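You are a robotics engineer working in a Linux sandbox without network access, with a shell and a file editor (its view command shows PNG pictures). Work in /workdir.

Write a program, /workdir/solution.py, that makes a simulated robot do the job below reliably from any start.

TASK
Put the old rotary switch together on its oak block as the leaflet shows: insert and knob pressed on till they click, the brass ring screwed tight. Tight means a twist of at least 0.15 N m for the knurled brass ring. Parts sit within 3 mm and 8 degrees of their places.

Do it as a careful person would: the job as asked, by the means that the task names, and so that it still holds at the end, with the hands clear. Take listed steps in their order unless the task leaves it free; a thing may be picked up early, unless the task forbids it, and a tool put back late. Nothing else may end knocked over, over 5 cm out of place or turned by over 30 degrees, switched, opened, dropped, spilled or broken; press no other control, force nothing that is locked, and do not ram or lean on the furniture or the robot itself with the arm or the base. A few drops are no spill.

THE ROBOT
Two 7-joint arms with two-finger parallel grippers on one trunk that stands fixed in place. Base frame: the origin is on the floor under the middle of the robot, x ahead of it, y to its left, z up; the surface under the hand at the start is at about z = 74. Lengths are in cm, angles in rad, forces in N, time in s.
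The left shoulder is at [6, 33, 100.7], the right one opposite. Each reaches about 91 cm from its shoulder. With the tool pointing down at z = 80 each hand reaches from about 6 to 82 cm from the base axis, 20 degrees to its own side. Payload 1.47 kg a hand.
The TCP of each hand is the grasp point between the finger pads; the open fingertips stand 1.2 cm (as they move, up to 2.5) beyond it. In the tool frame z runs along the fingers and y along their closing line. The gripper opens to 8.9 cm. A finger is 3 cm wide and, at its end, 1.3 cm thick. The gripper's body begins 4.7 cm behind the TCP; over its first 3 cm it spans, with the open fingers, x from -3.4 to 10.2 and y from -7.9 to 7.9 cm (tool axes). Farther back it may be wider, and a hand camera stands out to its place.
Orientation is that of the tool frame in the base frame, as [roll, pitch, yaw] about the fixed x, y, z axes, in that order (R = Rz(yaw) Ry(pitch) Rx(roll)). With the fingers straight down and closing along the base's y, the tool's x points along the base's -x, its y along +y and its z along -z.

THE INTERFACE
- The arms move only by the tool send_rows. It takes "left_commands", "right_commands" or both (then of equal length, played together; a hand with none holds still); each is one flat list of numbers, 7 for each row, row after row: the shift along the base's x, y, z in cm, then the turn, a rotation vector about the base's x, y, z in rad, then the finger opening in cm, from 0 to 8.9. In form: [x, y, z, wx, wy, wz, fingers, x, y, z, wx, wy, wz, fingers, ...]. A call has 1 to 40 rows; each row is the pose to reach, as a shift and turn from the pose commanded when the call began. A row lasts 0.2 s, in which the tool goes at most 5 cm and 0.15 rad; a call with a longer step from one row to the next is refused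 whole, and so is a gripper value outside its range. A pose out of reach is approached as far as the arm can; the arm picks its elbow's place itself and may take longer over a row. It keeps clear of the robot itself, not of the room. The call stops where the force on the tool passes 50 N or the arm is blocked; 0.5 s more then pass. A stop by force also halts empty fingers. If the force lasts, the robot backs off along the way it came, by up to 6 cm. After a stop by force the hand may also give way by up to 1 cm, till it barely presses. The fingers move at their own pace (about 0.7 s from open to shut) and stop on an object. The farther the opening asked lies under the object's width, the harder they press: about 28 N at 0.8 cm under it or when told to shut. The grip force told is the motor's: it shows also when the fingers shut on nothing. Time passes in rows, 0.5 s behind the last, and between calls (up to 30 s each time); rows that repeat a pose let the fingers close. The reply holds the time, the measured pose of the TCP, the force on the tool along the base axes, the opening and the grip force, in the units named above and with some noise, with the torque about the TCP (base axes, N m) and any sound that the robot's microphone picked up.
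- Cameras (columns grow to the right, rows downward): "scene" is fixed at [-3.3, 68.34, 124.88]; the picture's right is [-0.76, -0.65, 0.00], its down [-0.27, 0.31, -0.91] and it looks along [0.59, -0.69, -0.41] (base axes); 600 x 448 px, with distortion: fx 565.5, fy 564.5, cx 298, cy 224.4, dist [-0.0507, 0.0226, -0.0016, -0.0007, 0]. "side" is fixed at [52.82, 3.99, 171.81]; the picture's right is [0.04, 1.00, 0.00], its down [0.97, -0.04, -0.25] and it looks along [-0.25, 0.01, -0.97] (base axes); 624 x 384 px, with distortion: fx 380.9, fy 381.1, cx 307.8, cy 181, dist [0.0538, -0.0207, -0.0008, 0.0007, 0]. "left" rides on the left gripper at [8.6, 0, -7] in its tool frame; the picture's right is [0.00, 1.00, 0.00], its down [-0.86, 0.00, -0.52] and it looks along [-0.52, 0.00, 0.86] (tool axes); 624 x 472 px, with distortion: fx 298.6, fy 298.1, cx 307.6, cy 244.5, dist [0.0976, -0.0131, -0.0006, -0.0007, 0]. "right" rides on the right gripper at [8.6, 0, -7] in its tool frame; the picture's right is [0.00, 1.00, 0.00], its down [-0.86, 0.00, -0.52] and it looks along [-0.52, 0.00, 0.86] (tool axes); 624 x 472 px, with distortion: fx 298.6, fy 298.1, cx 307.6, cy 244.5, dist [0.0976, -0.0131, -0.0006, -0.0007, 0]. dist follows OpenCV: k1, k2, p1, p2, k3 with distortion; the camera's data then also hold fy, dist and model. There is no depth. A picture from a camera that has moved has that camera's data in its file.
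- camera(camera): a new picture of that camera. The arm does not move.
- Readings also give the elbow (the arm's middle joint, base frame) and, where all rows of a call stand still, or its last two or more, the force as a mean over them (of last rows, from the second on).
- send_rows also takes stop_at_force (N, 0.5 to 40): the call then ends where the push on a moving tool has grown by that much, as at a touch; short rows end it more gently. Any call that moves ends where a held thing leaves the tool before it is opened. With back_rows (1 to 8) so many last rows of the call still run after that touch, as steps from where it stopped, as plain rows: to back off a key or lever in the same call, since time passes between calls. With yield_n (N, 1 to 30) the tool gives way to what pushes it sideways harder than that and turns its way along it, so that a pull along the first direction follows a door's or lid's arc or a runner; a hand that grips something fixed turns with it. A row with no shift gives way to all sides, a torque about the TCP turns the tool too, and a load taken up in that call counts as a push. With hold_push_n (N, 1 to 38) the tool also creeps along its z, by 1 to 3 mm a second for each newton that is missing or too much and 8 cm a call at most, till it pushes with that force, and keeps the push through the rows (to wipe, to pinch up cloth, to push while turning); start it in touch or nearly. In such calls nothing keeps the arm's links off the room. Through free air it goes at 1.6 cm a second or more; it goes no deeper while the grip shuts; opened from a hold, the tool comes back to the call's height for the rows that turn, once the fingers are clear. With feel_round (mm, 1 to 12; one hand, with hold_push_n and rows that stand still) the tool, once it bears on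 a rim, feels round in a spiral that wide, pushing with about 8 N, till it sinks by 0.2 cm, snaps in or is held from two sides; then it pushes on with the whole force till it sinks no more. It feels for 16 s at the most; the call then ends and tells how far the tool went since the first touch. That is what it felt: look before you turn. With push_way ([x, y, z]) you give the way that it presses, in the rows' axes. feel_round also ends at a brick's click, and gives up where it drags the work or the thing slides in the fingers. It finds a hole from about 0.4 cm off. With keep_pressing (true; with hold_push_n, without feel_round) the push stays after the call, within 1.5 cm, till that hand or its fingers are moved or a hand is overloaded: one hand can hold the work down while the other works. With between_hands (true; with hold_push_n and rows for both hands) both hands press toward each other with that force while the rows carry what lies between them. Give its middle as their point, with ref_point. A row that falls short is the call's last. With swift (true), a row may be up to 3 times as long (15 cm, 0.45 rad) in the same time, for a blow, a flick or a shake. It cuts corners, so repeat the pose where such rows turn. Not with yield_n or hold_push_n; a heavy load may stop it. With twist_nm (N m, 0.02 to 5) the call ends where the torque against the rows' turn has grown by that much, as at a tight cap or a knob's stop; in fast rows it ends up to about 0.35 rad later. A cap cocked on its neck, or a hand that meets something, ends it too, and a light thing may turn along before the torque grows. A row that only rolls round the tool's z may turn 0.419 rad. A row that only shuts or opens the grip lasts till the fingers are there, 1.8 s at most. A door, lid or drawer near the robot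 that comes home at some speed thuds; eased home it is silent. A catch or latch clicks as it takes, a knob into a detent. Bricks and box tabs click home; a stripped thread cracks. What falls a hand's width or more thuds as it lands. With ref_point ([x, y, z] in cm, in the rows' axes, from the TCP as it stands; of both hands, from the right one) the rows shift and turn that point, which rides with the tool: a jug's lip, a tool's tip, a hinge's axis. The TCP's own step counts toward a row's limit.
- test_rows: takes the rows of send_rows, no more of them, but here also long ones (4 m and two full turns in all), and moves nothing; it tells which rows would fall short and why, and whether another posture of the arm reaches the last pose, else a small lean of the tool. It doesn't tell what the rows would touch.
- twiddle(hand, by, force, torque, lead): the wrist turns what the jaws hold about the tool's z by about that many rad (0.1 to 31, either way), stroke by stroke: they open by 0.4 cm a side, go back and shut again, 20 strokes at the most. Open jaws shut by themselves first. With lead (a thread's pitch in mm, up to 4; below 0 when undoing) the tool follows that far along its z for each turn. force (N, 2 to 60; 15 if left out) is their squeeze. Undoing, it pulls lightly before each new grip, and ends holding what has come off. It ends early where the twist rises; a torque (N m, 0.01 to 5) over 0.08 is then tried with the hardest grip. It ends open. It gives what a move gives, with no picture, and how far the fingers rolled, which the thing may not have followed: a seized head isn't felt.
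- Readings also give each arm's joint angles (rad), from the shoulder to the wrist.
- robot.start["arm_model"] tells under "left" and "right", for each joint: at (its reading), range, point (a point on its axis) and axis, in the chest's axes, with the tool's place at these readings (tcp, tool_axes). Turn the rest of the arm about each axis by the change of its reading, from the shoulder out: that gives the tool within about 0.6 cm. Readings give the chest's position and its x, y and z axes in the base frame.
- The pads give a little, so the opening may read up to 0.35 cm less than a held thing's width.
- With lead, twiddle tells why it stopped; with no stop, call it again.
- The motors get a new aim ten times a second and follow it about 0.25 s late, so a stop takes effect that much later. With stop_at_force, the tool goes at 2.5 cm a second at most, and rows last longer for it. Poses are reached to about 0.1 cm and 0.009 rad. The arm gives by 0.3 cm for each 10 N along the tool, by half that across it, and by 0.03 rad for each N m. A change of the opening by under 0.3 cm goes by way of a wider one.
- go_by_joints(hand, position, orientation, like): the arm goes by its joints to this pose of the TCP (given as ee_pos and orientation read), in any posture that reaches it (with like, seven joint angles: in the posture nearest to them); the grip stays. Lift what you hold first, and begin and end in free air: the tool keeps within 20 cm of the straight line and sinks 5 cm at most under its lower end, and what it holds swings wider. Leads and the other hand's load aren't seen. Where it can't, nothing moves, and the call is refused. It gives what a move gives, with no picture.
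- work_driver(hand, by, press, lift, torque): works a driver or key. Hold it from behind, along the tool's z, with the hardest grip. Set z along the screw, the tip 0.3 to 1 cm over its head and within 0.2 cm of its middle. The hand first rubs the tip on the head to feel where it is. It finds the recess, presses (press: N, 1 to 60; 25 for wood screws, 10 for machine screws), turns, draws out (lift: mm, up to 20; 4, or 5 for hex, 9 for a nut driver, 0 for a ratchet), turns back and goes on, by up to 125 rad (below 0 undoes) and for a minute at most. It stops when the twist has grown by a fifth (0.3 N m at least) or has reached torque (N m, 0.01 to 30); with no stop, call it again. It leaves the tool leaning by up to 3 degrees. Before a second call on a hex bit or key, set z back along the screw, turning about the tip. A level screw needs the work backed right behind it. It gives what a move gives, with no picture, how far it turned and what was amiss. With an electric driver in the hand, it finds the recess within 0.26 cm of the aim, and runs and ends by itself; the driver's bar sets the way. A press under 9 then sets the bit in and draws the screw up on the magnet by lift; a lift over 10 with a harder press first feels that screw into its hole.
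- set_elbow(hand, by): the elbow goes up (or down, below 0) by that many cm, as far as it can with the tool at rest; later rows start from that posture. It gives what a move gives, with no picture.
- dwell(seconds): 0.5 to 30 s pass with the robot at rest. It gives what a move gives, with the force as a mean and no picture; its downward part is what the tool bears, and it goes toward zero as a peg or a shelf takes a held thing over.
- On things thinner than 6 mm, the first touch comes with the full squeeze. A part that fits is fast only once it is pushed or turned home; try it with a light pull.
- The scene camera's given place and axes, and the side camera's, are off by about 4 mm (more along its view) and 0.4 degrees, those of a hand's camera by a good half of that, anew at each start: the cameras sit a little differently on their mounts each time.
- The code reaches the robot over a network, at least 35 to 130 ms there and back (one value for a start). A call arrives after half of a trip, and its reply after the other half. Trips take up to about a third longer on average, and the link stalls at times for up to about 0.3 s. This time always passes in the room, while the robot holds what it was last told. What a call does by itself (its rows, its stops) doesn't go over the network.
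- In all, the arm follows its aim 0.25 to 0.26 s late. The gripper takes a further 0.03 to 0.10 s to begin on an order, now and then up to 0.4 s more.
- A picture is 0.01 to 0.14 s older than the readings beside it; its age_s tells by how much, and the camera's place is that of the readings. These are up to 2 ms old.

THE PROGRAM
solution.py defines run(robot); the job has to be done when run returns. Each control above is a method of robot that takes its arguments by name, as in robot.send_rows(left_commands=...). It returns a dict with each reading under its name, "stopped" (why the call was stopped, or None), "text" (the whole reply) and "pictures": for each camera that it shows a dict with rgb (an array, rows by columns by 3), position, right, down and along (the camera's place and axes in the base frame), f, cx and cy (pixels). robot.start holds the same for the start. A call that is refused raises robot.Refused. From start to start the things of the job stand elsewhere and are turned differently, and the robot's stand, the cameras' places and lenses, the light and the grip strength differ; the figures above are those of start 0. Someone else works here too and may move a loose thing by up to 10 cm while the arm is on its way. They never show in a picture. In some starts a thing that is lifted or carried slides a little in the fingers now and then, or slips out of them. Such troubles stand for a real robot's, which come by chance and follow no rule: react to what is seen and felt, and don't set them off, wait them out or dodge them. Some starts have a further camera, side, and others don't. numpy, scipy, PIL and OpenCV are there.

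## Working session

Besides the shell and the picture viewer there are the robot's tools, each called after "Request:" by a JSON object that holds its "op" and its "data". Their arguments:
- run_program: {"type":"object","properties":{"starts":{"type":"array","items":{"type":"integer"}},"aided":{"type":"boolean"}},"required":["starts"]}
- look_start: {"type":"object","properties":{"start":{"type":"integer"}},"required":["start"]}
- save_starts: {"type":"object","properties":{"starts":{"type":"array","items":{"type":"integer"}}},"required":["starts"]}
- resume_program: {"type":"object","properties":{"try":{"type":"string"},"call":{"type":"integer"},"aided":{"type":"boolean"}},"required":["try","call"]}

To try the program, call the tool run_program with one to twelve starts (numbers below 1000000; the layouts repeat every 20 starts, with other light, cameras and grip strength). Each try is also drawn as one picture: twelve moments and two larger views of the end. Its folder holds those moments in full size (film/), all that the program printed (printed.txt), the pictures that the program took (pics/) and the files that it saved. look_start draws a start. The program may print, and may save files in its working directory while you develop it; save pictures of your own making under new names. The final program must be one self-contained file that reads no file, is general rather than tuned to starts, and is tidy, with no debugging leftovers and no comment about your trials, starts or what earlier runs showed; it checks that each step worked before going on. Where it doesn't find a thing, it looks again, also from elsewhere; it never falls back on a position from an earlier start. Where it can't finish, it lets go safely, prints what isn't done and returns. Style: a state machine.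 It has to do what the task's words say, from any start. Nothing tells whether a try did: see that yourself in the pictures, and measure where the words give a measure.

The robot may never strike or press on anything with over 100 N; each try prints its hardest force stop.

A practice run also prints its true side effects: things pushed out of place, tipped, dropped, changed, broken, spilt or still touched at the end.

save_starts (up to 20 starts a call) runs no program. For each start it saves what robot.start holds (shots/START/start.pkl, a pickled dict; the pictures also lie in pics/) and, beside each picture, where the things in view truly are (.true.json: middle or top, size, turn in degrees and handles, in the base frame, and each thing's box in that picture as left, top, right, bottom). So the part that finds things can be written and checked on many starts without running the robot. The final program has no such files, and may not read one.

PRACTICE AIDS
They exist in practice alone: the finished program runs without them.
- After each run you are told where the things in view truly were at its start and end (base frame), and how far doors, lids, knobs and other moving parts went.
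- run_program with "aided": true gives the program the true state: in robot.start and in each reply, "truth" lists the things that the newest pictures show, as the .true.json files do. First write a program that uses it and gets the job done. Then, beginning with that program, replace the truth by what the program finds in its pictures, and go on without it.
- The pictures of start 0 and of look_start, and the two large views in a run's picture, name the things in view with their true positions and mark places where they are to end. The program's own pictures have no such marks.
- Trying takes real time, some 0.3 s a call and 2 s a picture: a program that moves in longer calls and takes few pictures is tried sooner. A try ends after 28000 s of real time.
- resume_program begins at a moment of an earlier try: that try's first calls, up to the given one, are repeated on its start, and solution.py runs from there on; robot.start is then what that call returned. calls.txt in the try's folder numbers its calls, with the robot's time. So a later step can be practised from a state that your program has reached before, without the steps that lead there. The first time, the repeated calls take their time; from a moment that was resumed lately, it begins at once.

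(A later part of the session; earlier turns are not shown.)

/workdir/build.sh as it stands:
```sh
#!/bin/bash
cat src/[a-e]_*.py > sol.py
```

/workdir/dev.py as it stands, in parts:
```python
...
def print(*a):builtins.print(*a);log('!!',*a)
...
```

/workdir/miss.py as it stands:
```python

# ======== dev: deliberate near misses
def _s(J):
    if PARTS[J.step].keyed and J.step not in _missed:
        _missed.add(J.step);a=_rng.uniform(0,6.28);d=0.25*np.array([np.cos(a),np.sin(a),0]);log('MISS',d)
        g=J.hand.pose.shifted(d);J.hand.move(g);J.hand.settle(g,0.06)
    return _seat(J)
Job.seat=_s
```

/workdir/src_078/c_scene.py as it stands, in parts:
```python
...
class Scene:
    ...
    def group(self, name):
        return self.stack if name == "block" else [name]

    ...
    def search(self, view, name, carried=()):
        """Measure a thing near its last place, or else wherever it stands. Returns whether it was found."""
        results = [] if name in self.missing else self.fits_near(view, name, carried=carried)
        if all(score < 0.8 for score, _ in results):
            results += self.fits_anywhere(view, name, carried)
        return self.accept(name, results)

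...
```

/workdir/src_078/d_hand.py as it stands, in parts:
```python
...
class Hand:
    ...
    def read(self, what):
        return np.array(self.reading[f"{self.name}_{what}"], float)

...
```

View /workdir/runs/074_start541/film.png

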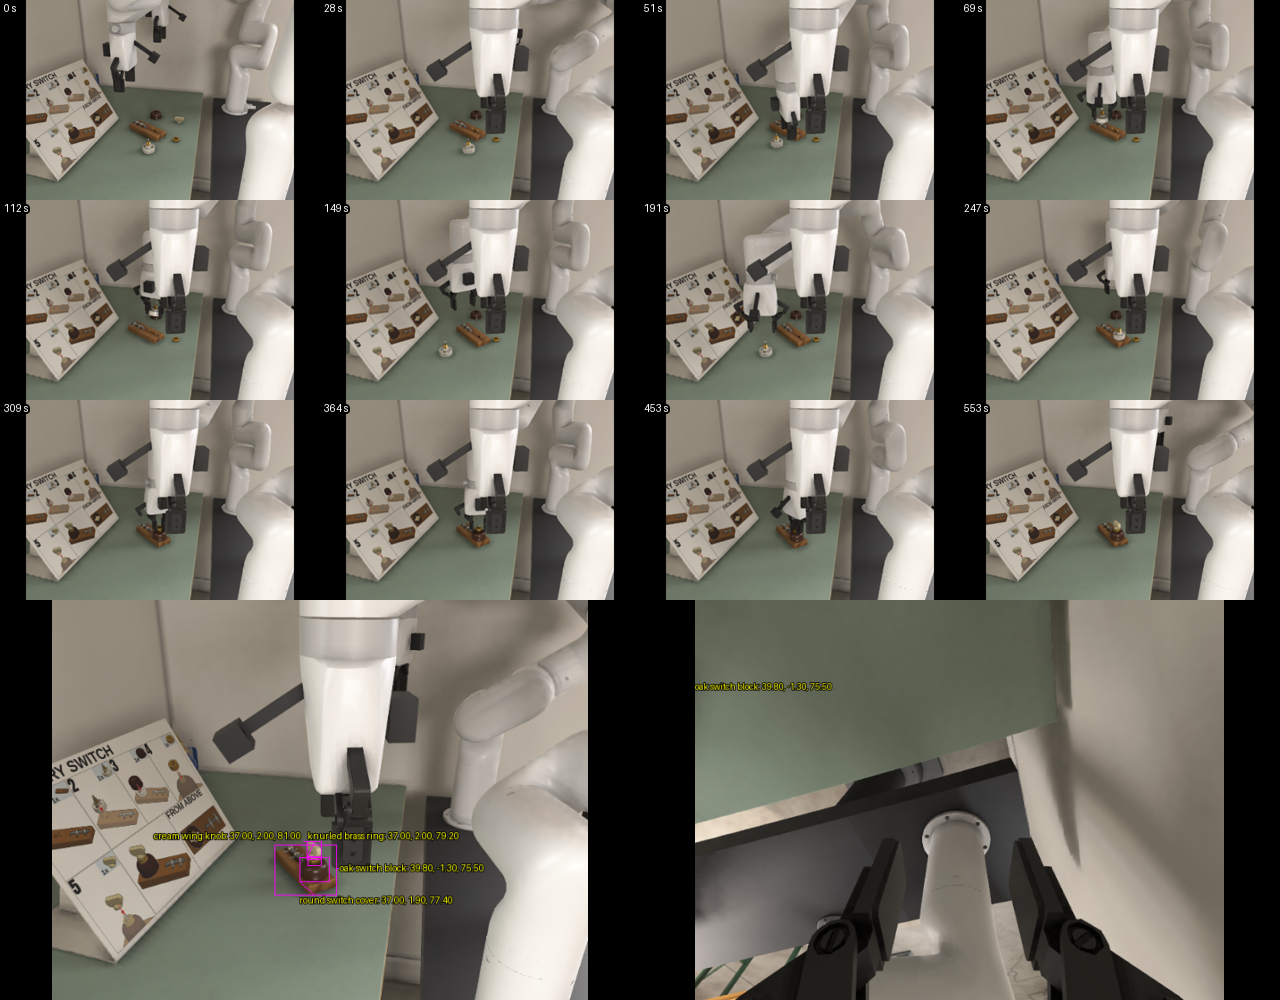

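```bash
cd /workdir; for r in 049_start408 059_start301 073_start428; do echo "## $r"; cat runs/$r/printed.txt | cut -c1-150 | head -8; grep -B22 -m1 'did not go on' runs/$r/log.txt | cut -c1-250 | tail -24; done
```

```text
## 049_start408
insert: the pictures of the block disagree
insert: the insert did not go on
The switch is put together.
sounds {'heard': 2, 'snap': 2} real 897 sim 670.4 pics 82
  [177] r move<align [41.86, -29.7, 82.72] y-28 F[0.5, 0.4, 0.2] Tz-0.01 o4.57 g23 E[8, -32, 131] j-2.6 block=[41.76, -29.64, 74.0]/45/0 insert=[41.9, -29.7, 80.2]/45/0 inhand=[-0.04, 0.01, 2.52] 
  LOOK v026 align<<module>
  FIT measure_held insert 0.88 <[41.87, -29.7, 80.21] -135.4>
  FIT measure_held insert 0.56 <[41.88, -29.69, 79.77] -137.3>
  FIT measure_held insert 0.5 <[41.87, -29.71, 79.42] -136.6>
  FIT measure_held insert 0.49 <[41.89, -29.68, 78.96] -143.6>
  HELD <[-0.01, -0.0, 2.51] 107.1>
  SEE search block True [0.98] <[41.74, -29.67, 74.0] 44.8>  err=[-0.02, -0.03, 0.0]/-0
  [179] r move<align [41.66, -29.62, 80.1] y-28 F[0.6, -1.4, -0.8] Tz-0.01 o4.57 g23 E[10, -33, 130] j-2.6 block=[41.76, -29.64, 74.0]/45/0 insert=[41.7, -29.6, 77.5]/45/0 inhand=[-0.03, 0.03, 2.6] 
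  LOOK v027 align<<module>
  FIT measure_held insert 0.88 <[41.67, -29.62, 77.59] -135.0>
  FIT measure_held insert 0.56 <[41.67, -29.62, 77.21] -138.9>
  FIT measure_held insert 0.56 <[41.66, -29.63, 76.83] -137.0>
  FIT measure_held insert 0.46 <[41.66, -29.63, 76.46] -143.2>
  HELD <[-0.01, -0.01, 2.51] 107.1>
  SEE search block True [0.99] <[41.74, -29.66, 74.0] 44.8>  err=[-0.02, -0.02, 0.0]/-0
  [181] r move<align [41.67, -29.62, 80.09] y-28 F[-0.7, -0.6, -0.7] Tz-0.01 o4.57 g23 E[10, -32, 130] j-2.6 block=[41.76, -29.64, 74.0]/45/0 insert=[41.7, -29.6, 77.5]/45/0 inhand=[-0.02, 0.02, 2.59] 
  [182] r move<settle [41.67, -29.62, 80.09] y-28 F[-0.2, -0.1, -0.8] Tz0.0 o4.57 g23 E[10, -33, 130] j-2.6 block=[41.76, -29.64, 74.0]/45/0 insert=[41.7, -29.6, 77.5]/45/0 inhand=[-0.02, 0.02, 2.59] 
  [183] r move<settle [41.71, -29.66, 80.06] y-28 F[-0.3, -0.2, -0.2] Tz0.01 o4.57 g23 E[10, -33, 130] j-2.6 block=[41.76, -29.64, 74.0]/45/0 insert=[41.7, -29.6, 77.5]/45/0 inhand=[0.05, 0.06, 2.56] 
== SEAT insert clicks 0 turns 0.00
  [185] r move<seat [41.86, -29.77, 79.65] y-28 F[-0.2, 0.4, 0.3] Tz-0.01 o4.57 g22 E[10, -32, 130] j-2.6 block=[41.76, -29.64, 74.0]/45/0 insert=[41.9, -29.8, 77.1]/45/0 inhand=[-0.04, 0.0, 2.55] | stopped in row 5 (right hand): the force on the too
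  [187] r move<seat [41.86, -29.77, 79.64] y-28 F[-2.4, 0.0, 8.4] Tz-0.01 o4.57 g23 E[10, -32, 130] j-2.6 block=[41.76, -29.64, 74.0]/45/0 insert=[41.9, -29.8, 77.1]/45/0 inhand=[-0.04, -0.0, 2.54] 
!! insert: the insert did not go on
## 059_start301
insert: the insert did not go on
The switch is put together.
sounds {'heard': 3, 'snap': 3, 'pop': 1} real 835 sim 420.0 pics 52
  FIT measure_held insert 0.45 <[38.65, -1.93, 79.22] 153.9>
  FIT measure_held insert 0.46 <[38.62, -1.93, 78.96] 150.2>
  HELD <[0.01, -0.05, 2.89] -56.9>
  SEE search block True [0.92] <[38.73, -1.93, 74.0] -28.9>  err=[-0.01, -0.01, -0.0]/0
  [71] r move<align [38.61, -1.93, 80.4] y94 F[0.7, 0.8, -0.7] Tz0.04 o4.56 g28 E[14, -25, 128] j2.2 block=[38.74, -1.92, 74.0]/-29/0 insert=[38.6, -2.0, 77.5]/-28/0 inhand=[0.08, 0.01, 2.9] 
  LOOK v013 align<<module>
  FIT measure_held insert 0.85 <[38.65, -1.93, 77.54] 152.3>
  FIT measure_held insert 0.49 <[38.66, -1.93, 77.19] 145.5>
  FIT measure_held insert 0.39 <[38.63, -1.93, 76.83] 153.1>
  FIT measure_held insert 0.33 <[38.66, -1.92, 76.46] 155.2>
  HELD <[0.01, -0.05, 2.86] -58.0>
  SEE search block True [0.92] <[38.77, -1.91, 74.0] -29.0>  err=[0.03, 0.0, -0.0]/0
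  [72] r move<align [38.69, -1.88, 80.4] y93 F[-0.4, 0.7, -1.6] Tz0.0 o4.56 g28 E[13, -25, 128] j2.3 block=[38.74, -1.92, 74.0]/-29/0 insert=[38.7, -1.9, 77.5]/-29/0 inhand=[0.01, -0.01, 2.9] 
MISS [-0.01093472 -0.24976075  0.        ]
  [74] r move<_s [38.75, -2.13, 80.45] y93 F[-0.2, -0.7, -1.2] Tz0.0 o4.56 g28 E[14, -25, 128] j2.2 block=[38.74, -1.92, 74.0]/-29/0 insert=[38.8, -2.2, 77.5]/-29/0 inhand=[0.06, -0.04, 2.95] 
  [75] r move<settle [38.75, -2.14, 80.43] y93 F[0.3, 0.1, -1.2] Tz0.02 o4.56 g28 E[14, -25, 128] j2.2 block=[38.74, -1.92, 74.0]/-29/0 insert=[38.8, -2.2, 77.5]/-29/0 inhand=[0.05, -0.04, 2.93] 
  [76] r move<settle [38.73, -2.05, 80.39] y93 F[0.1, -0.3, -1.0] Tz0.0 o4.56 g28 E[14, -25, 128] j2.2 block=[38.74, -1.92, 74.0]/-29/0 insert=[38.7, -2.1, 77.5]/-29/0 inhand=[0.03, 0.03, 2.89] 
  [77] r move<settle [38.66, -2.16, 80.35] y93 F[-0.4, 0.5, -1.6] Tz0.0 o4.56 g28 E[14, -25, 128] j2.2 block=[38.74, -1.92, 74.0]/-29/0 insert=[38.7, -2.2, 77.5]/-29/0 inhand=[0.03, -0.04, 2.85] 
== SEAT insert clicks 0 turns 0.00
  [79] r move<lower [38.66, -2.15, 79.99] y93 F[0.5, -0.6, -0.8] Tz-0.02 o4.56 g28 E[14, -25, 128] j2.2 block=[38.74, -1.92, 74.0]/-29/0 insert=[38.7, -2.2, 77.1]/-29/0 inhand=[0.04, -0.04, 2.89] | stopped in row 5 (right hand): the force on the tool
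  [81] r move<lower [38.7, -2.1, 79.98] y93 F[-2.4, -3.7, 9.0] Tz0.05 o4.56 g28 E[14, -24, 128] j2.2 block=[38.74, -1.92, 74.0]/-29/0 insert=[38.7, -2.2, 77.1]/-29/0 inhand=[0.09, 0.0, 2.88] 
  [98] r lower<seat [38.92, -1.78, 79.86] y93 F[-2.9, 0.8, 8.0] Tz0.06 o4.56 g27 E[14, -24, 128] j2.3 block=[39.18, -0.05, 74.0]/-30/0 insert=[38.9, -1.9, 76.9]/-30/3 inhand=[0.12, 0.04, 2.96] | the right tool went since the first touch: [0.23, 0.32,
!! insert: the insert did not go on
## 073_start428
insert: the insert is not seen in its place
cover: dropped on purpose, hover
cover: the cover did not go on
ring: dropped on purpose, hover
knob: dropped on purpose, hover
knob: stopped in row 5 (right hand): the held thing left the tool; the commanded pose is now the measured one
The switch is put together.
sounds {'heard': 4, 'snap': 3, 'thud': 1, 'pop': 1} real 1435 sim 994.4 pics 125
  [185] r move<align [36.18, -22.83, 85.68] y89 F[0.5, -0.1, 0.4] Tz-0.04 o5.28 g23 E[0, -31, 130] j1.8 block=[36.15, -22.99, 74.0]/52/0 cover=[36.1, -23.0, 82.7]/-105/11 inhand=[0.18, 0.07, 2.98] 
  LOOK v033 align<<module>
  FIT measure_held cover 0.66 <[36.22, -22.96, 83.37] 27.3>
  FIT measure_held cover 0.39 <[36.1, -22.96, 82.86] 34.8>
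  FIT measure_held cover 0.29 <[36.15, -22.96, 82.26] 33.3>
  FIT measure_held cover 0.24 <[36.19, -22.96, 82.24] 34.7>
  HELD <[0.13, -0.04, 2.31] 61.4>
  SEE search block True [0.96] <[36.21, -23.0, 74.0] 52.5>  err=[0.06, -0.01, 0.0]/0
  [187] r move<align [36.07, -22.85, 83.71] y89 F[0.3, -0.5, -0.2] Tz0.0 o5.28 g23 E[2, -31, 130] j1.8 block=[36.15, -22.99, 74.0]/52/0 cover=[36.0, -23.0, 80.7]/-105/11 inhand=[0.16, 0.06, 3.01] 
  LOOK v034 align<<module>
  FIT measure_held cover 0.68 <[36.14, -22.98, 81.41] 13.9>
  FIT measure_held cover 0.48 <[36.04, -22.98, 81.22] 21.8>
  FIT measure_held cover 0.36 <[36.03, -22.98, 80.62] 26.4>
  FIT measure_held cover 0.3 <[36.01, -22.98, 80.26] 27.2>
  HELD <[0.13, -0.08, 2.3] 74.8>
  SEE search block True [0.95] <[36.2, -22.99, 74.0] 52.4>  err=[0.04, -0.0, 0.0]/0
  [189] r move<align [36.18, -22.81, 83.73] y89 F[0.1, -0.2, -0.1] Tz0.01 o5.28 g23 E[2, -31, 130] j1.8 block=[36.15, -22.99, 74.0]/52/0 cover=[36.1, -23.0, 80.8]/-105/11 inhand=[0.2, 0.08, 2.93] 
  [190] r move<settle [36.12, -22.94, 83.73] y89 F[0.8, -0.6, -0.9] Tz0.02 o5.28 g22 E[2, -31, 130] j1.8 block=[36.15, -22.99, 74.0]/52/0 cover=[36.1, -23.1, 80.7]/-105/10 inhand=[0.15, 0.02, 3.03] 
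  [192] r move<settle [36.13, -22.89, 83.71] y89 F[0.8, -0.1, -0.4] Tz-0.02 o5.28 g23 E[2, -31, 130] j1.8 block=[36.15, -22.99, 74.0]/52/0 cover=[36.1, -23.1, 80.7]/-105/10 inhand=[0.19, 0.04, 3.01] 
== SEAT cover clicks 1 turns 0.00
  [198] r move<lower [36.12, -22.87, 79.67] y89 F[-0.6, 0.3, 0.0] Tz0.03 o5.28 g23 E[6, -31, 130] j1.8 block=[36.15, -22.99, 74.0]/52/0 cover=[36.1, -23.1, 76.7]/-105/10 inhand=[0.24, 0.01, 2.97] | stopped in row 28 (right hand): the force on the too
  [200] r move<lower [36.17, -22.86, 79.66] y89 F[-2.1, -0.3, 8.1] Tz-0.01 o5.28 g23 E[6, -31, 130] j1.8 block=[36.15, -22.89, 74.0]/52/0 cover=[36.1, -23.0, 76.7]/-105/10 inhand=[0.14, 0.06, 2.96] 
!! cover: the cover did not go on
```

```bash
cd /workdir; python - <<'E'
import cv2,glob,numpy as np
fs=sorted(glob.glob('runs/074_start541/film/*.png'));print(fs)
ims=[cv2.imread(f) for f in fs[2:8]];print(ims[0].shape)
cv2.imwrite('tmp/g.png',np.vstack([np.hstack([cv2.resize(i[200:380,200:420],None,fx=2.4,fy=2.4,interpolation=cv2.INTER_CUBIC) for i in ims[k:k+3]]) for k in (0,3)]))
E
grep -h "SEE.*insert True" runs/07[357]_*/log.txt | grep -v anyhow | grep -E "search |follow" | sed 's/.*\///' | sort -n | uniq -c | tr '\n' ' '
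```

```text
['runs/074_start541/film/00_0s.png', 'runs/074_start541/film/01_28s.png', 'runs/074_start541/film/02_51s.png', 'runs/074_start541/film/03_69s.png', 'runs/074_start541/film/04_112s.png', 'runs/074_start541/film/05_149s.png', 'runs/074_start541/film/06_191s.png', 'runs/074_start541/film/07_247s.png', 'runs/074_start541/film/08_309s.png', 'runs/074_start541/film/09_364s.png', 'runs/074_start541/film/10_453s.png', 'runs/074_start541/film/11_553s.png']
(400, 640, 3)
     21 -1      29 -0      35 0      34 1       3 2       1 14 
```

View /workdir/tmp/g.png

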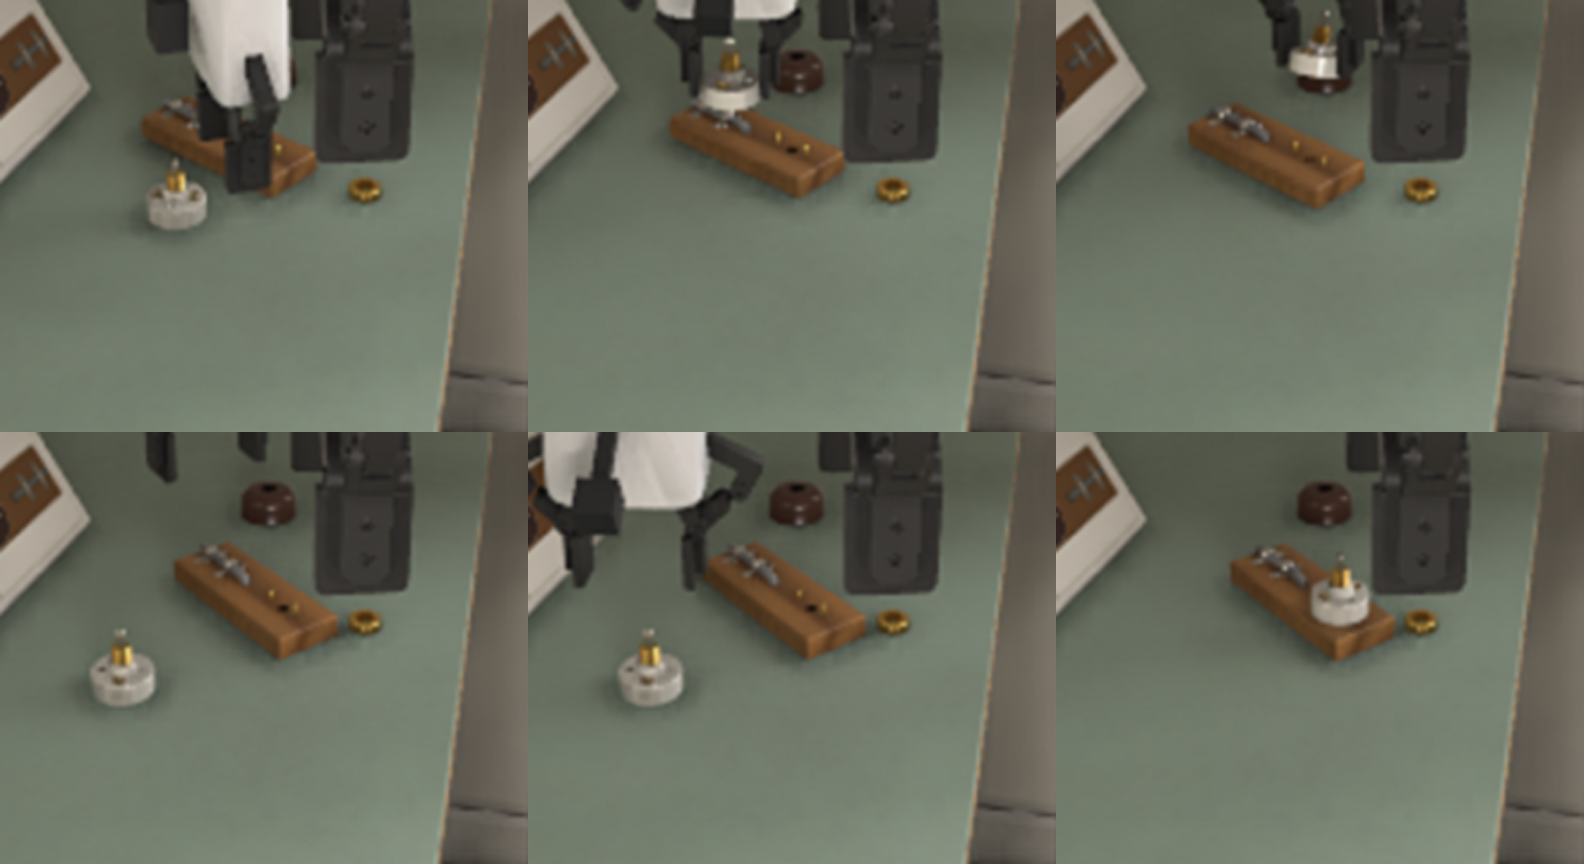

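```bash
cd /workdir; python - <<'E'
import glob,re,numpy as np
for f in sorted(glob.glob('runs/0[5-7]*/log.txt')):
    L=open(f).read().split('\n');step=None
    for i,l in enumerate(L):
        if l.startswith('== SEAT'):step=l.split()[2]
        if 'since the first touch' in l or (' lower<seat' in l and 'move<' not in l):
            b=[re.search(r'block=\[([^\]]*)\]/(-?\d+)',x) for x in (L[i-1],l)]
            d=np.subtract(*[np.array(eval(m.group(1))+(float(m.group(2)),)) for m in b[::-1]]).round(1) if all(b) else None
            nxt=next(x for x in L[i+1:] if x.startswith(('!!','==')))
            t=[float(re.search(r'\[(\d+)\]',x).group(1)) for x in (L[i-1],l)]
            print(f[5:18],step,d,t[1]-t[0],nxt[:40],'|',l.split('|')[-1][:110])
E
grep -c MISS runs/05[6-9]*/log.txt runs/06*/log.txt | grep -v ':0' | tr '\n' ' '; cat miss.py
```

```text
058_start218/ insert [ 0.2 -0.1  0.  -1. ] 6.0 !! insert: stopped in row 2 (left hand): |  the left tool went since the first touch: [0.48, 0.0, -1.08] heard: snap stopped in row 2 (left hand): it san
058_start301/ insert [-0.1  0.   0.   1. ] 4.0 !! insert: stopped in row 2 (right hand) |  the right tool went since the first touch: [-0.2, 0.31, -1.08] heard: snap stopped in row 2 (right hand): it 
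058_start309/ insert [ 0.1 -0.1  0.   0. ] 7.0 !! insert: stopped in row 2 (left hand): |  the left tool went since the first touch: [0.34, 0.0, -1.08] heard: snap stopped in row 2 (left hand): it san
058_start401/ insert [ 0.1 -0.2  0.   1. ] 6.0 !! insert: stopped in row 2 (right hand) |  the right tool went since the first touch: [0.2, -0.43, -1.08] heard: snap stopped in row 2 (right hand): it 
058_start404/ insert [-0.2 -0.1  0.   1. ] 5.0 !! insert: stopped in row 2 (right hand) |  the right tool went since the first touch: [-0.11, -0.34, -1.08] heard: snap stopped in row 2 (right hand): i
058_start410/ insert [-0.  -0.3  0.  -1. ] 3.0 !! insert: stopped in row 2 (right hand) |  the right tool went since the first touch: [-0.03, -0.03, -1.08] heard: snap stopped in row 2 (right hand): i
058_start411/ insert [-0.   0.2  0.   1. ] 5.0 !! insert: stopped in row 2 (right hand) |  the right tool went since the first touch: [-0.36, 0.14, -1.08] heard: snap stopped in row 2 (right hand): it
059_start218/ insert [-0.1 -0.1  0.  -1. ] 6.0 == INSPECT insert clicks 1 turns 0.00 |  the left tool went since the first touch: [-0.17, -0.34, -1.09] heard: snap stopped in row 2 (left hand): it 
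059_start218/ knob [-0.3  0.2  0.  -1. ] 2.0 == INSPECT knob clicks 1 turns 6.25 |  the left tool went since the first touch: [-0.08, 0.02, -1.17] heard: snap, pop stopped in row 2 (left hand):
059_start301/ insert [ 0.4  1.9  0.  -1. ] 17.0 !! insert: the insert did not go on |  the right tool went since the first touch: [0.23, 0.32, -0.11]
059_start301/ knob [-0.2 -0.1  0.   1. ] 3.0 == INSPECT knob clicks 1 turns 6.25 |  the right tool went since the first touch: [-0.11, -0.1, -1.17] heard: snap, pop stopped in row 2 (right hand
059_start309/ insert [-0.1 -0.1  0.   1. ] 5.0 == INSPECT insert clicks 1 turns 0.00 |  the left tool went since the first touch: [-0.33, -0.02, -1.08] heard: snap stopped in row 2 (left hand): it 
059_start309/ knob [0.1 0.5 0.  1. ] 6.0 == INSPECT knob clicks 2 turns 6.25 |  the left tool went since the first touch: [0.05, 0.66, -1.16] heard: snap stopped in row 2 (left hand): it sa
059_start320/ insert [0.  0.1 0.  0. ] 6.0 == INSPECT insert clicks 1 turns 0.00 |  the right tool went since the first touch: [0.34, -0.04, -1.08] heard: snap stopped in row 2 (right hand): it
059_start401/ insert [-0.6  0.2  0.   1. ] 8.0 == INSPECT insert clicks 1 turns 0.00 |  the right tool went since the first touch: [-0.68, 0.06, -1.1] heard: snap stopped in row 2 (right hand): it 
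059_start401/ knob [-0.2  0.   0.   1. ] 4.0 == INSPECT knob clicks 1 turns 6.25 |  the right tool went since the first touch: [-0.42, 0.18, -1.16] heard: snap, pop stopped in row 2 (right hand
059_start404/ insert [-0.3  0.4  0.   0. ] 8.0 == INSPECT insert clicks 1 turns 0.00 |  the right tool went since the first touch: [-0.59, 0.43, -1.08] heard: snap stopped in row 2 (right hand): it
059_start404/ knob [-0.3 -0.2  0.   1. ] 4.0 == INSPECT knob clicks 1 turns 6.25 |  the right tool went since the first touch: [-0.06, -0.07, -1.17] heard: snap, pop stopped in row 2 (right han
059_start410/ insert [-0.4  0.1  0.  -1. ] 5.0 == INSPECT insert clicks 1 turns 0.00 |  the right tool went since the first touch: [-0.22, 0.35, -1.08] heard: snap stopped in row 2 (right hand): it
059_start410/ knob [0.2 0.4 0.  1. ] 18.0 == INSPECT knob clicks 1 turns 6.25 |  the right tool went since the first touch: [0.37, 0.15, -0.09] heard: snap, pop
059_start411/ insert [-0.4  0.5  0.   2. ] 5.0 == INSPECT insert clicks 1 turns 0.00 |  the right tool went since the first touch: [-0.26, 0.25, -1.09] heard: snap stopped in row 2 (right hand): it
059_start411/ knob [-0.2 -0.1  0.   0. ] 3.0 == INSPECT knob clicks 1 turns 6.25 |  the right tool went since the first touch: [-0.17, 0.12, -1.16] heard: snap, pop stopped in row 2 (right hand
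runs/058_start218/log.txt:1 runs/058_start301/log.txt:1 runs/058_start309/log.txt:1 runs/058_start401/log.txt:1 runs/058_start404/log.txt:1 runs/058_start408/log.txt:2 runs/058_start410/log.txt:1 runs/058_start411/log.txt:1 runs/059_start218/log.txt:2 runs/059_start301/log.txt:2 runs/059_start309/log.txt:2 runs/059_start320/log.txt:2 runs/059_start401/log.txt:2 runs/059_start404/log.txt:2 runs/059_start410/log.txt:2 runs/059_start411/log.txt:2 
# ======== dev: deliberate near misses
def _s(J):
    if PARTS[J.step].keyed and J.step not in _missed:
        _missed.add(J.step);a=_rng.uniform(0,6.28);d=0.25*np.array([np.cos(a),np.sin(a),0]);log('MISS',d)
        g=J.hand.pose.shifted(d);J.hand.move(g);J.hand.settle(g,0.06)
    return _seat(J)
Job.seat=_s
```

```bash
cd /workdir; grep -B8 -A12 -E "SEE (search|follow) insert True.*/14$" runs/07[357]_*/log.txt | cut -c1-230; echo; python - <<'E'
import glob,re,numpy as np,collections
C=collections.Counter()
for f in sorted(glob.glob('runs/0[5-7]*/log.txt')):
    L=open(f).read().split('\n')
    for i,l in enumerate(L):
        if l.startswith('== SEAT insert'):
            p=next((x for x in L[i-1::-1] if 'insert=' in x and 'block=' in x),None)
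            if not p:continue
            a=int(re.search(r'block=\[[^\]]*\]/(-?\d+)',p).group(1));b=int(re.search(r'insert=\[[^\]]*\]/(-?\d+)',p).group(1))
            C[(b-a+90)%180-90]+=1
print(sorted(C.items()))
E
```

```text
runs/077_start440/log.txt-== GRASP insert clicks 0 turns 0.00
runs/077_start440/log.txt-  [48] r grip<grasp [34.5, 11.51, 86.98] y-73 F[0.7, -0.1, 0.3] Tz-0.01 o6.63 g0 E[14, -22, 127] j-0.8 block=[35.22, 10.8, 74.0]/-89/0 insert=[27.0, 9.2, 74.0]/18/0 
runs/077_start440/log.txt-  [50] r swing<travel [30.83, 10.5, 87.5] y-146 F[0.0, 0.4, -0.7] Tz0.02 o6.63 g0 E[11, -23, 128] j0.5 block=[35.22, 10.8, 74.0]/-89/0 insert=[27.0, 9.2, 74.0]/18/0 
runs/077_start440/log.txt-  [53] r swing<travel [27.15, 9.41, 88.0] y143 F[-0.2, 0.1, -0.1] Tz-0.04 o6.63 g0 E[10, -25, 129] j1.8 block=[35.22, 10.8, 74.0]/-89/0 insert=[27.0, 9.2, 74.0]/18/0 
runs/077_start440/log.txt-  LOOK v009 sight<grasp
runs/077_start440/log.txt-  SEE search insert True [0.94] <[26.98, 9.22, 74.0] 18.2>  err=[-0.02, 0.02, -0.0]/0
runs/077_start440/log.txt-  [55] r move<grasp [26.89, 9.28, 82.82] y143 F[0.4, -0.2, -0.6] Tz-0.01 o6.63 g0 E[11, -23, 128] j1.7 block=[35.22, 10.8, 74.0]/-89/0 insert=[28.9, 16.2, 74.0]/17/0 
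runs/077_start440/log.txt-  LOOK v010 sight<grasp
runs/077_start440/log.txt:  SEE search insert True [0.81, 0.0] <[29.58, 18.1, 74.0] 31.2>  err=[0.68, 1.9, -0.0]/14
runs/077_start440/log.txt-== LOCATE insert clicks 0 turns 0.00
runs/077_start440/log.txt-== GRASP insert clicks 0 turns 0.00
runs/077_start440/log.txt-  [57] r grip<grasp [26.89, 9.29, 82.84] y143 F[1.2, 0.3, 0.3] Tz-0.01 o6.63 g0 E[11, -23, 128] j1.7 block=[35.22, 10.8, 74.0]/-89/0 insert=[29.6, 18.7, 74.0]/19/0 
runs/077_start440/log.txt-  [58] r move<rise [26.82, 9.35, 86.07] y143 F[-0.4, 0.4, 0.3] Tz0.04 o6.63 g0 E[10, -24, 129] j1.8 block=[35.22, 10.8, 74.0]/-89/0 insert=[29.6, 18.7, 74.0]/19/0 
runs/077_start440/log.txt-  [60] r swing<travel [29.59, 18.11, 87.93] y139 F[-0.1, -0.7, -1.3] Tz-0.03 o6.63 g0 E[13, -18, 126] j1.9 block=[35.22, 10.8, 74.0]/-89/0 insert=[29.6, 18.7, 74.0]/19/0 
runs/077_start440/log.txt-  LOOK v011 sight<grasp
runs/077_start440/log.txt-  SEE search insert True [0.94] <[29.58, 18.72, 74.0] 19.5>  err=[-0.02, 0.02, -0.0]/1
runs/077_start440/log.txt-  [62] r move<grasp [29.76, 18.82, 82.99] y127 F[-0.1, -0.6, 0.6] Tz-0.01 o6.63 g0 E[14, -16, 124] j2.1 block=[35.22, 10.8, 74.0]/-89/0 insert=[29.6, 18.7, 74.0]/19/0 
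runs/077_start440/log.txt-  LOOK v012 sight<grasp
runs/077_start440/log.txt-  SEE search insert True [0.94] <[29.57, 18.7, 74.0] 19.7>  err=[-0.03, 0.0, 0.0]/1
runs/077_start440/log.txt-  [66] r move<grasp [29.58, 18.66, 76.58] y127 F[-0.5, 0.0, 0.0] Tz0.0 o6.63 g0 E[15, -14, 122] j2.1 block=[35.22, 10.8, 74.0]/-89/0 insert=[29.6, 18.7, 74.0]/19/0 inhand=[-0.01, -0.04, 2.58] 
runs/077_start440/log.txt-  LOOK v013 grasp<<module>

[(-1, 10), (0, 26), (1, 16)]
```

Request:
{"op": "run_program", "data": {"starts": [461,462,466,468], "aided": true}}

```text
start 461: the program ran to its end; ended at 828 s after 501 calls; force stops 0; side effects: none; picture: runs/078_start461/film.png
truly, at the start (base frame, cm): oak switch block middle [42.5, -4.0, 75.5], turned -29.0 degrees; round switch cover middle [41.9, -17.8, 75.3], turned -92.0 degrees; porcelain switch insert middle [38.7, 8.3, 76.4], turned -94.0 degrees; knurled brass ring middle [30.0, 0.0, 74.4], turned 71.0 degrees; cream wing knob middle [30.9, -14.9, 75.2], turned 178.0 degrees; switch leaflet middle [68.9, 8.2, 87.3], turned -94.0 degrees
truly, at the end (base frame, cm): oak switch block middle [42.3, -3.3, 75.5], turned -35.0 degrees; round switch cover middle [38.8, -0.9, 77.4], turned -11.0 degrees; porcelain switch insert middle [38.8, -0.9, 78.5], turned -34.0 degrees; knurled brass ring middle [38.8, -0.9, 79.2], turned -67.0 degrees; cream wing knob middle [38.8, -0.9, 81.0], turned 144.0 degrees
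insert: the insert did not go on
cover: the fingers met something
cover: the cover did not go on
ring: the ring did not go on
knob: the knob did not go on
The switch is put together.
sounds {'heard': 2, 'snap': 2} real 1159 sim 828.2 pics 102

start 462: the program ran to its end; ended at 656 s after 419 calls; force stops 0; side effects: none; picture: runs/078_start462/film.png
truly, at the start (base frame, cm): oak switch block middle [51.5, 5.6, 75.5], turned 68.0 degrees; round switch cover middle [45.4, -19.7, 75.3], turned 96.0 degrees; porcelain switch insert middle [39.6, -7.5, 76.4], turned 20.0 degrees; knurled brass ring middle [50.5, 21.0, 74.4], turned -42.0 degrees; cream wing knob middle [37.7, 2.4, 75.2], turned -109.0 degrees; two-hole fuse cover middle [45.0, 46.0, 75.8], turned -8.0 degrees; switch leaflet middle [77.4, -6.1, 87.3], turned -80.0 degrees; porcelain fuse cap middle [59.0, 49.0, 75.6], turned 90.0 degrees
truly, at the end (base frame, cm): oak switch block middle [52.8, 4.1, 75.5], turned 57.0 degrees; round switch cover middle [50.5, 0.6, 77.4], turned -167.0 degrees; porcelain switch insert middle [50.5, 0.5, 78.5], turned 57.0 degrees; knurled brass ring middle [50.5, 0.5, 79.2], turned 68.0 degrees; cream wing knob middle [50.5, 0.5, 81.0], turned -123.0 degrees; two-hole fuse cover middle [45.0, 46.0, 75.8], turned -8.0 degrees
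insert: the insert did not go on
cover: the cover did not go on
ring: the ring did not go on
knob: the knob did not click
The switch is put together.
sounds {'heard': 2, 'snap': 2} real 969 sim 656.5 pics 84

start 466: the program ran to its end; ended at 794 s after 466 calls; force stops 0; side effects: none; picture: runs/078_start466/film.png
truly, at the start (base frame, cm): oak switch block middle [40.6, -6.4, 75.5], turned 101.0 degrees; round switch cover middle [44.7, -26.3, 75.3], turned -176.0 degrees; porcelain switch insert middle [52.1, 5.0, 76.4], turned 90.0 degrees; knurled brass ring middle [51.7, -17.2, 74.4], turned 51.0 degrees; cream wing knob middle [53.0, -24.1, 75.2], turned -178.0 degrees; switch leaflet middle [69.2, -21.2, 87.3], turned -83.0 degrees; two-hole fuse cover middle [40.0, 41.0, 75.8], turned -8.0 degrees; porcelain fuse cap middle [54.0, 44.0, 75.6], turned 90.0 degrees
truly, at the end (base frame, cm): oak switch block middle [40.3, -6.0, 75.5], turned 85.0 degrees; round switch cover middle [39.9, -10.3, 77.4], turned 115.0 degrees; porcelain switch insert middle [39.9, -10.3, 78.5], turned -95.0 degrees; knurled brass ring middle [39.9, -10.3, 79.2], turned -64.0 degrees; cream wing knob middle [39.9, -10.3, 81.0], turned 85.0 degrees; two-hole fuse cover middle [40.0, 41.0, 75.8], turned -8.0 degrees; porcelain fuse cap middle [54.0, 44.0, 75.6], turned 90.0 degrees; slate fuse board middle [44.0, 62.0, 77.1], turned -92.0 degrees
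insert: the insert did not go on
cover: the cover did not go on
ring: the ring did not go on
knob: the knob did not click
The switch is put together.
sounds {'heard': 2, 'snap': 2} real 1074 sim 794.0 pics 93

start 468: the program ran to its end; ended at 775 s after 483 calls; force stops 0; side effects: none; picture: runs/078_start468/film.png
truly, at the start (base frame, cm): oak switch block middle [38.9, -19.6, 75.5], turned 52.0 degrees; round switch cover middle [46.6, 1.1, 75.3], turned 136.0 degrees; porcelain switch insert middle [38.3, 13.8, 76.4], turned -161.0 degrees; knurled brass ring middle [57.4, 21.6, 74.4], turned -32.0 degrees; cream wing knob middle [38.7, 0.2, 75.2], turned -114.0 degrees; switch leaflet middle [72.6, 8.3, 87.3], turned -87.0 degrees
truly, at the end (base frame, cm): oak switch block middle [38.5, -19.4, 75.5], turned 42.0 degrees; round switch cover middle [35.3, -22.3, 77.4], turned 151.0 degrees; porcelain switch insert middle [35.3, -22.3, 78.5], turned 42.0 degrees; knurled brass ring middle [35.3, -22.3, 79.2], turned 122.0 degrees; cream wing knob middle [35.3, -22.3, 81.0], turned -139.0 degrees; two-hole fuse cover middle [40.0, 61.0, 75.8], turned -8.0 degrees
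insert: the insert did not go on
cover: the cover did not go on
ring: the ring did not go on
The switch is put together.
sounds {'heard': 3, 'snap': 3, 'pop': 1} real 1125 sim 774.7 pics 90
```

```bash
cd /workdir; ./build.sh; cp sol.py solution.py; cp sol.py sol_079.py; rm -rf src_079; cp -r src src_079; grep -n -E "open\(|pickle|truth|import " solution.py; find runs -name 'v*.pkl' -delete
```

```text
7:import re
8:from collections import Counter, namedtuple
9:from enum import Enum, auto
10:from operator import itemgetter
12:import cv2
13:import numpy as np
14:from scipy.ndimage import gaussian_filter1d
15:from scipy.optimize import least_squares
16:from scipy.spatial import ConvexHull
17:from scipy.spatial.transform import Rotation
```

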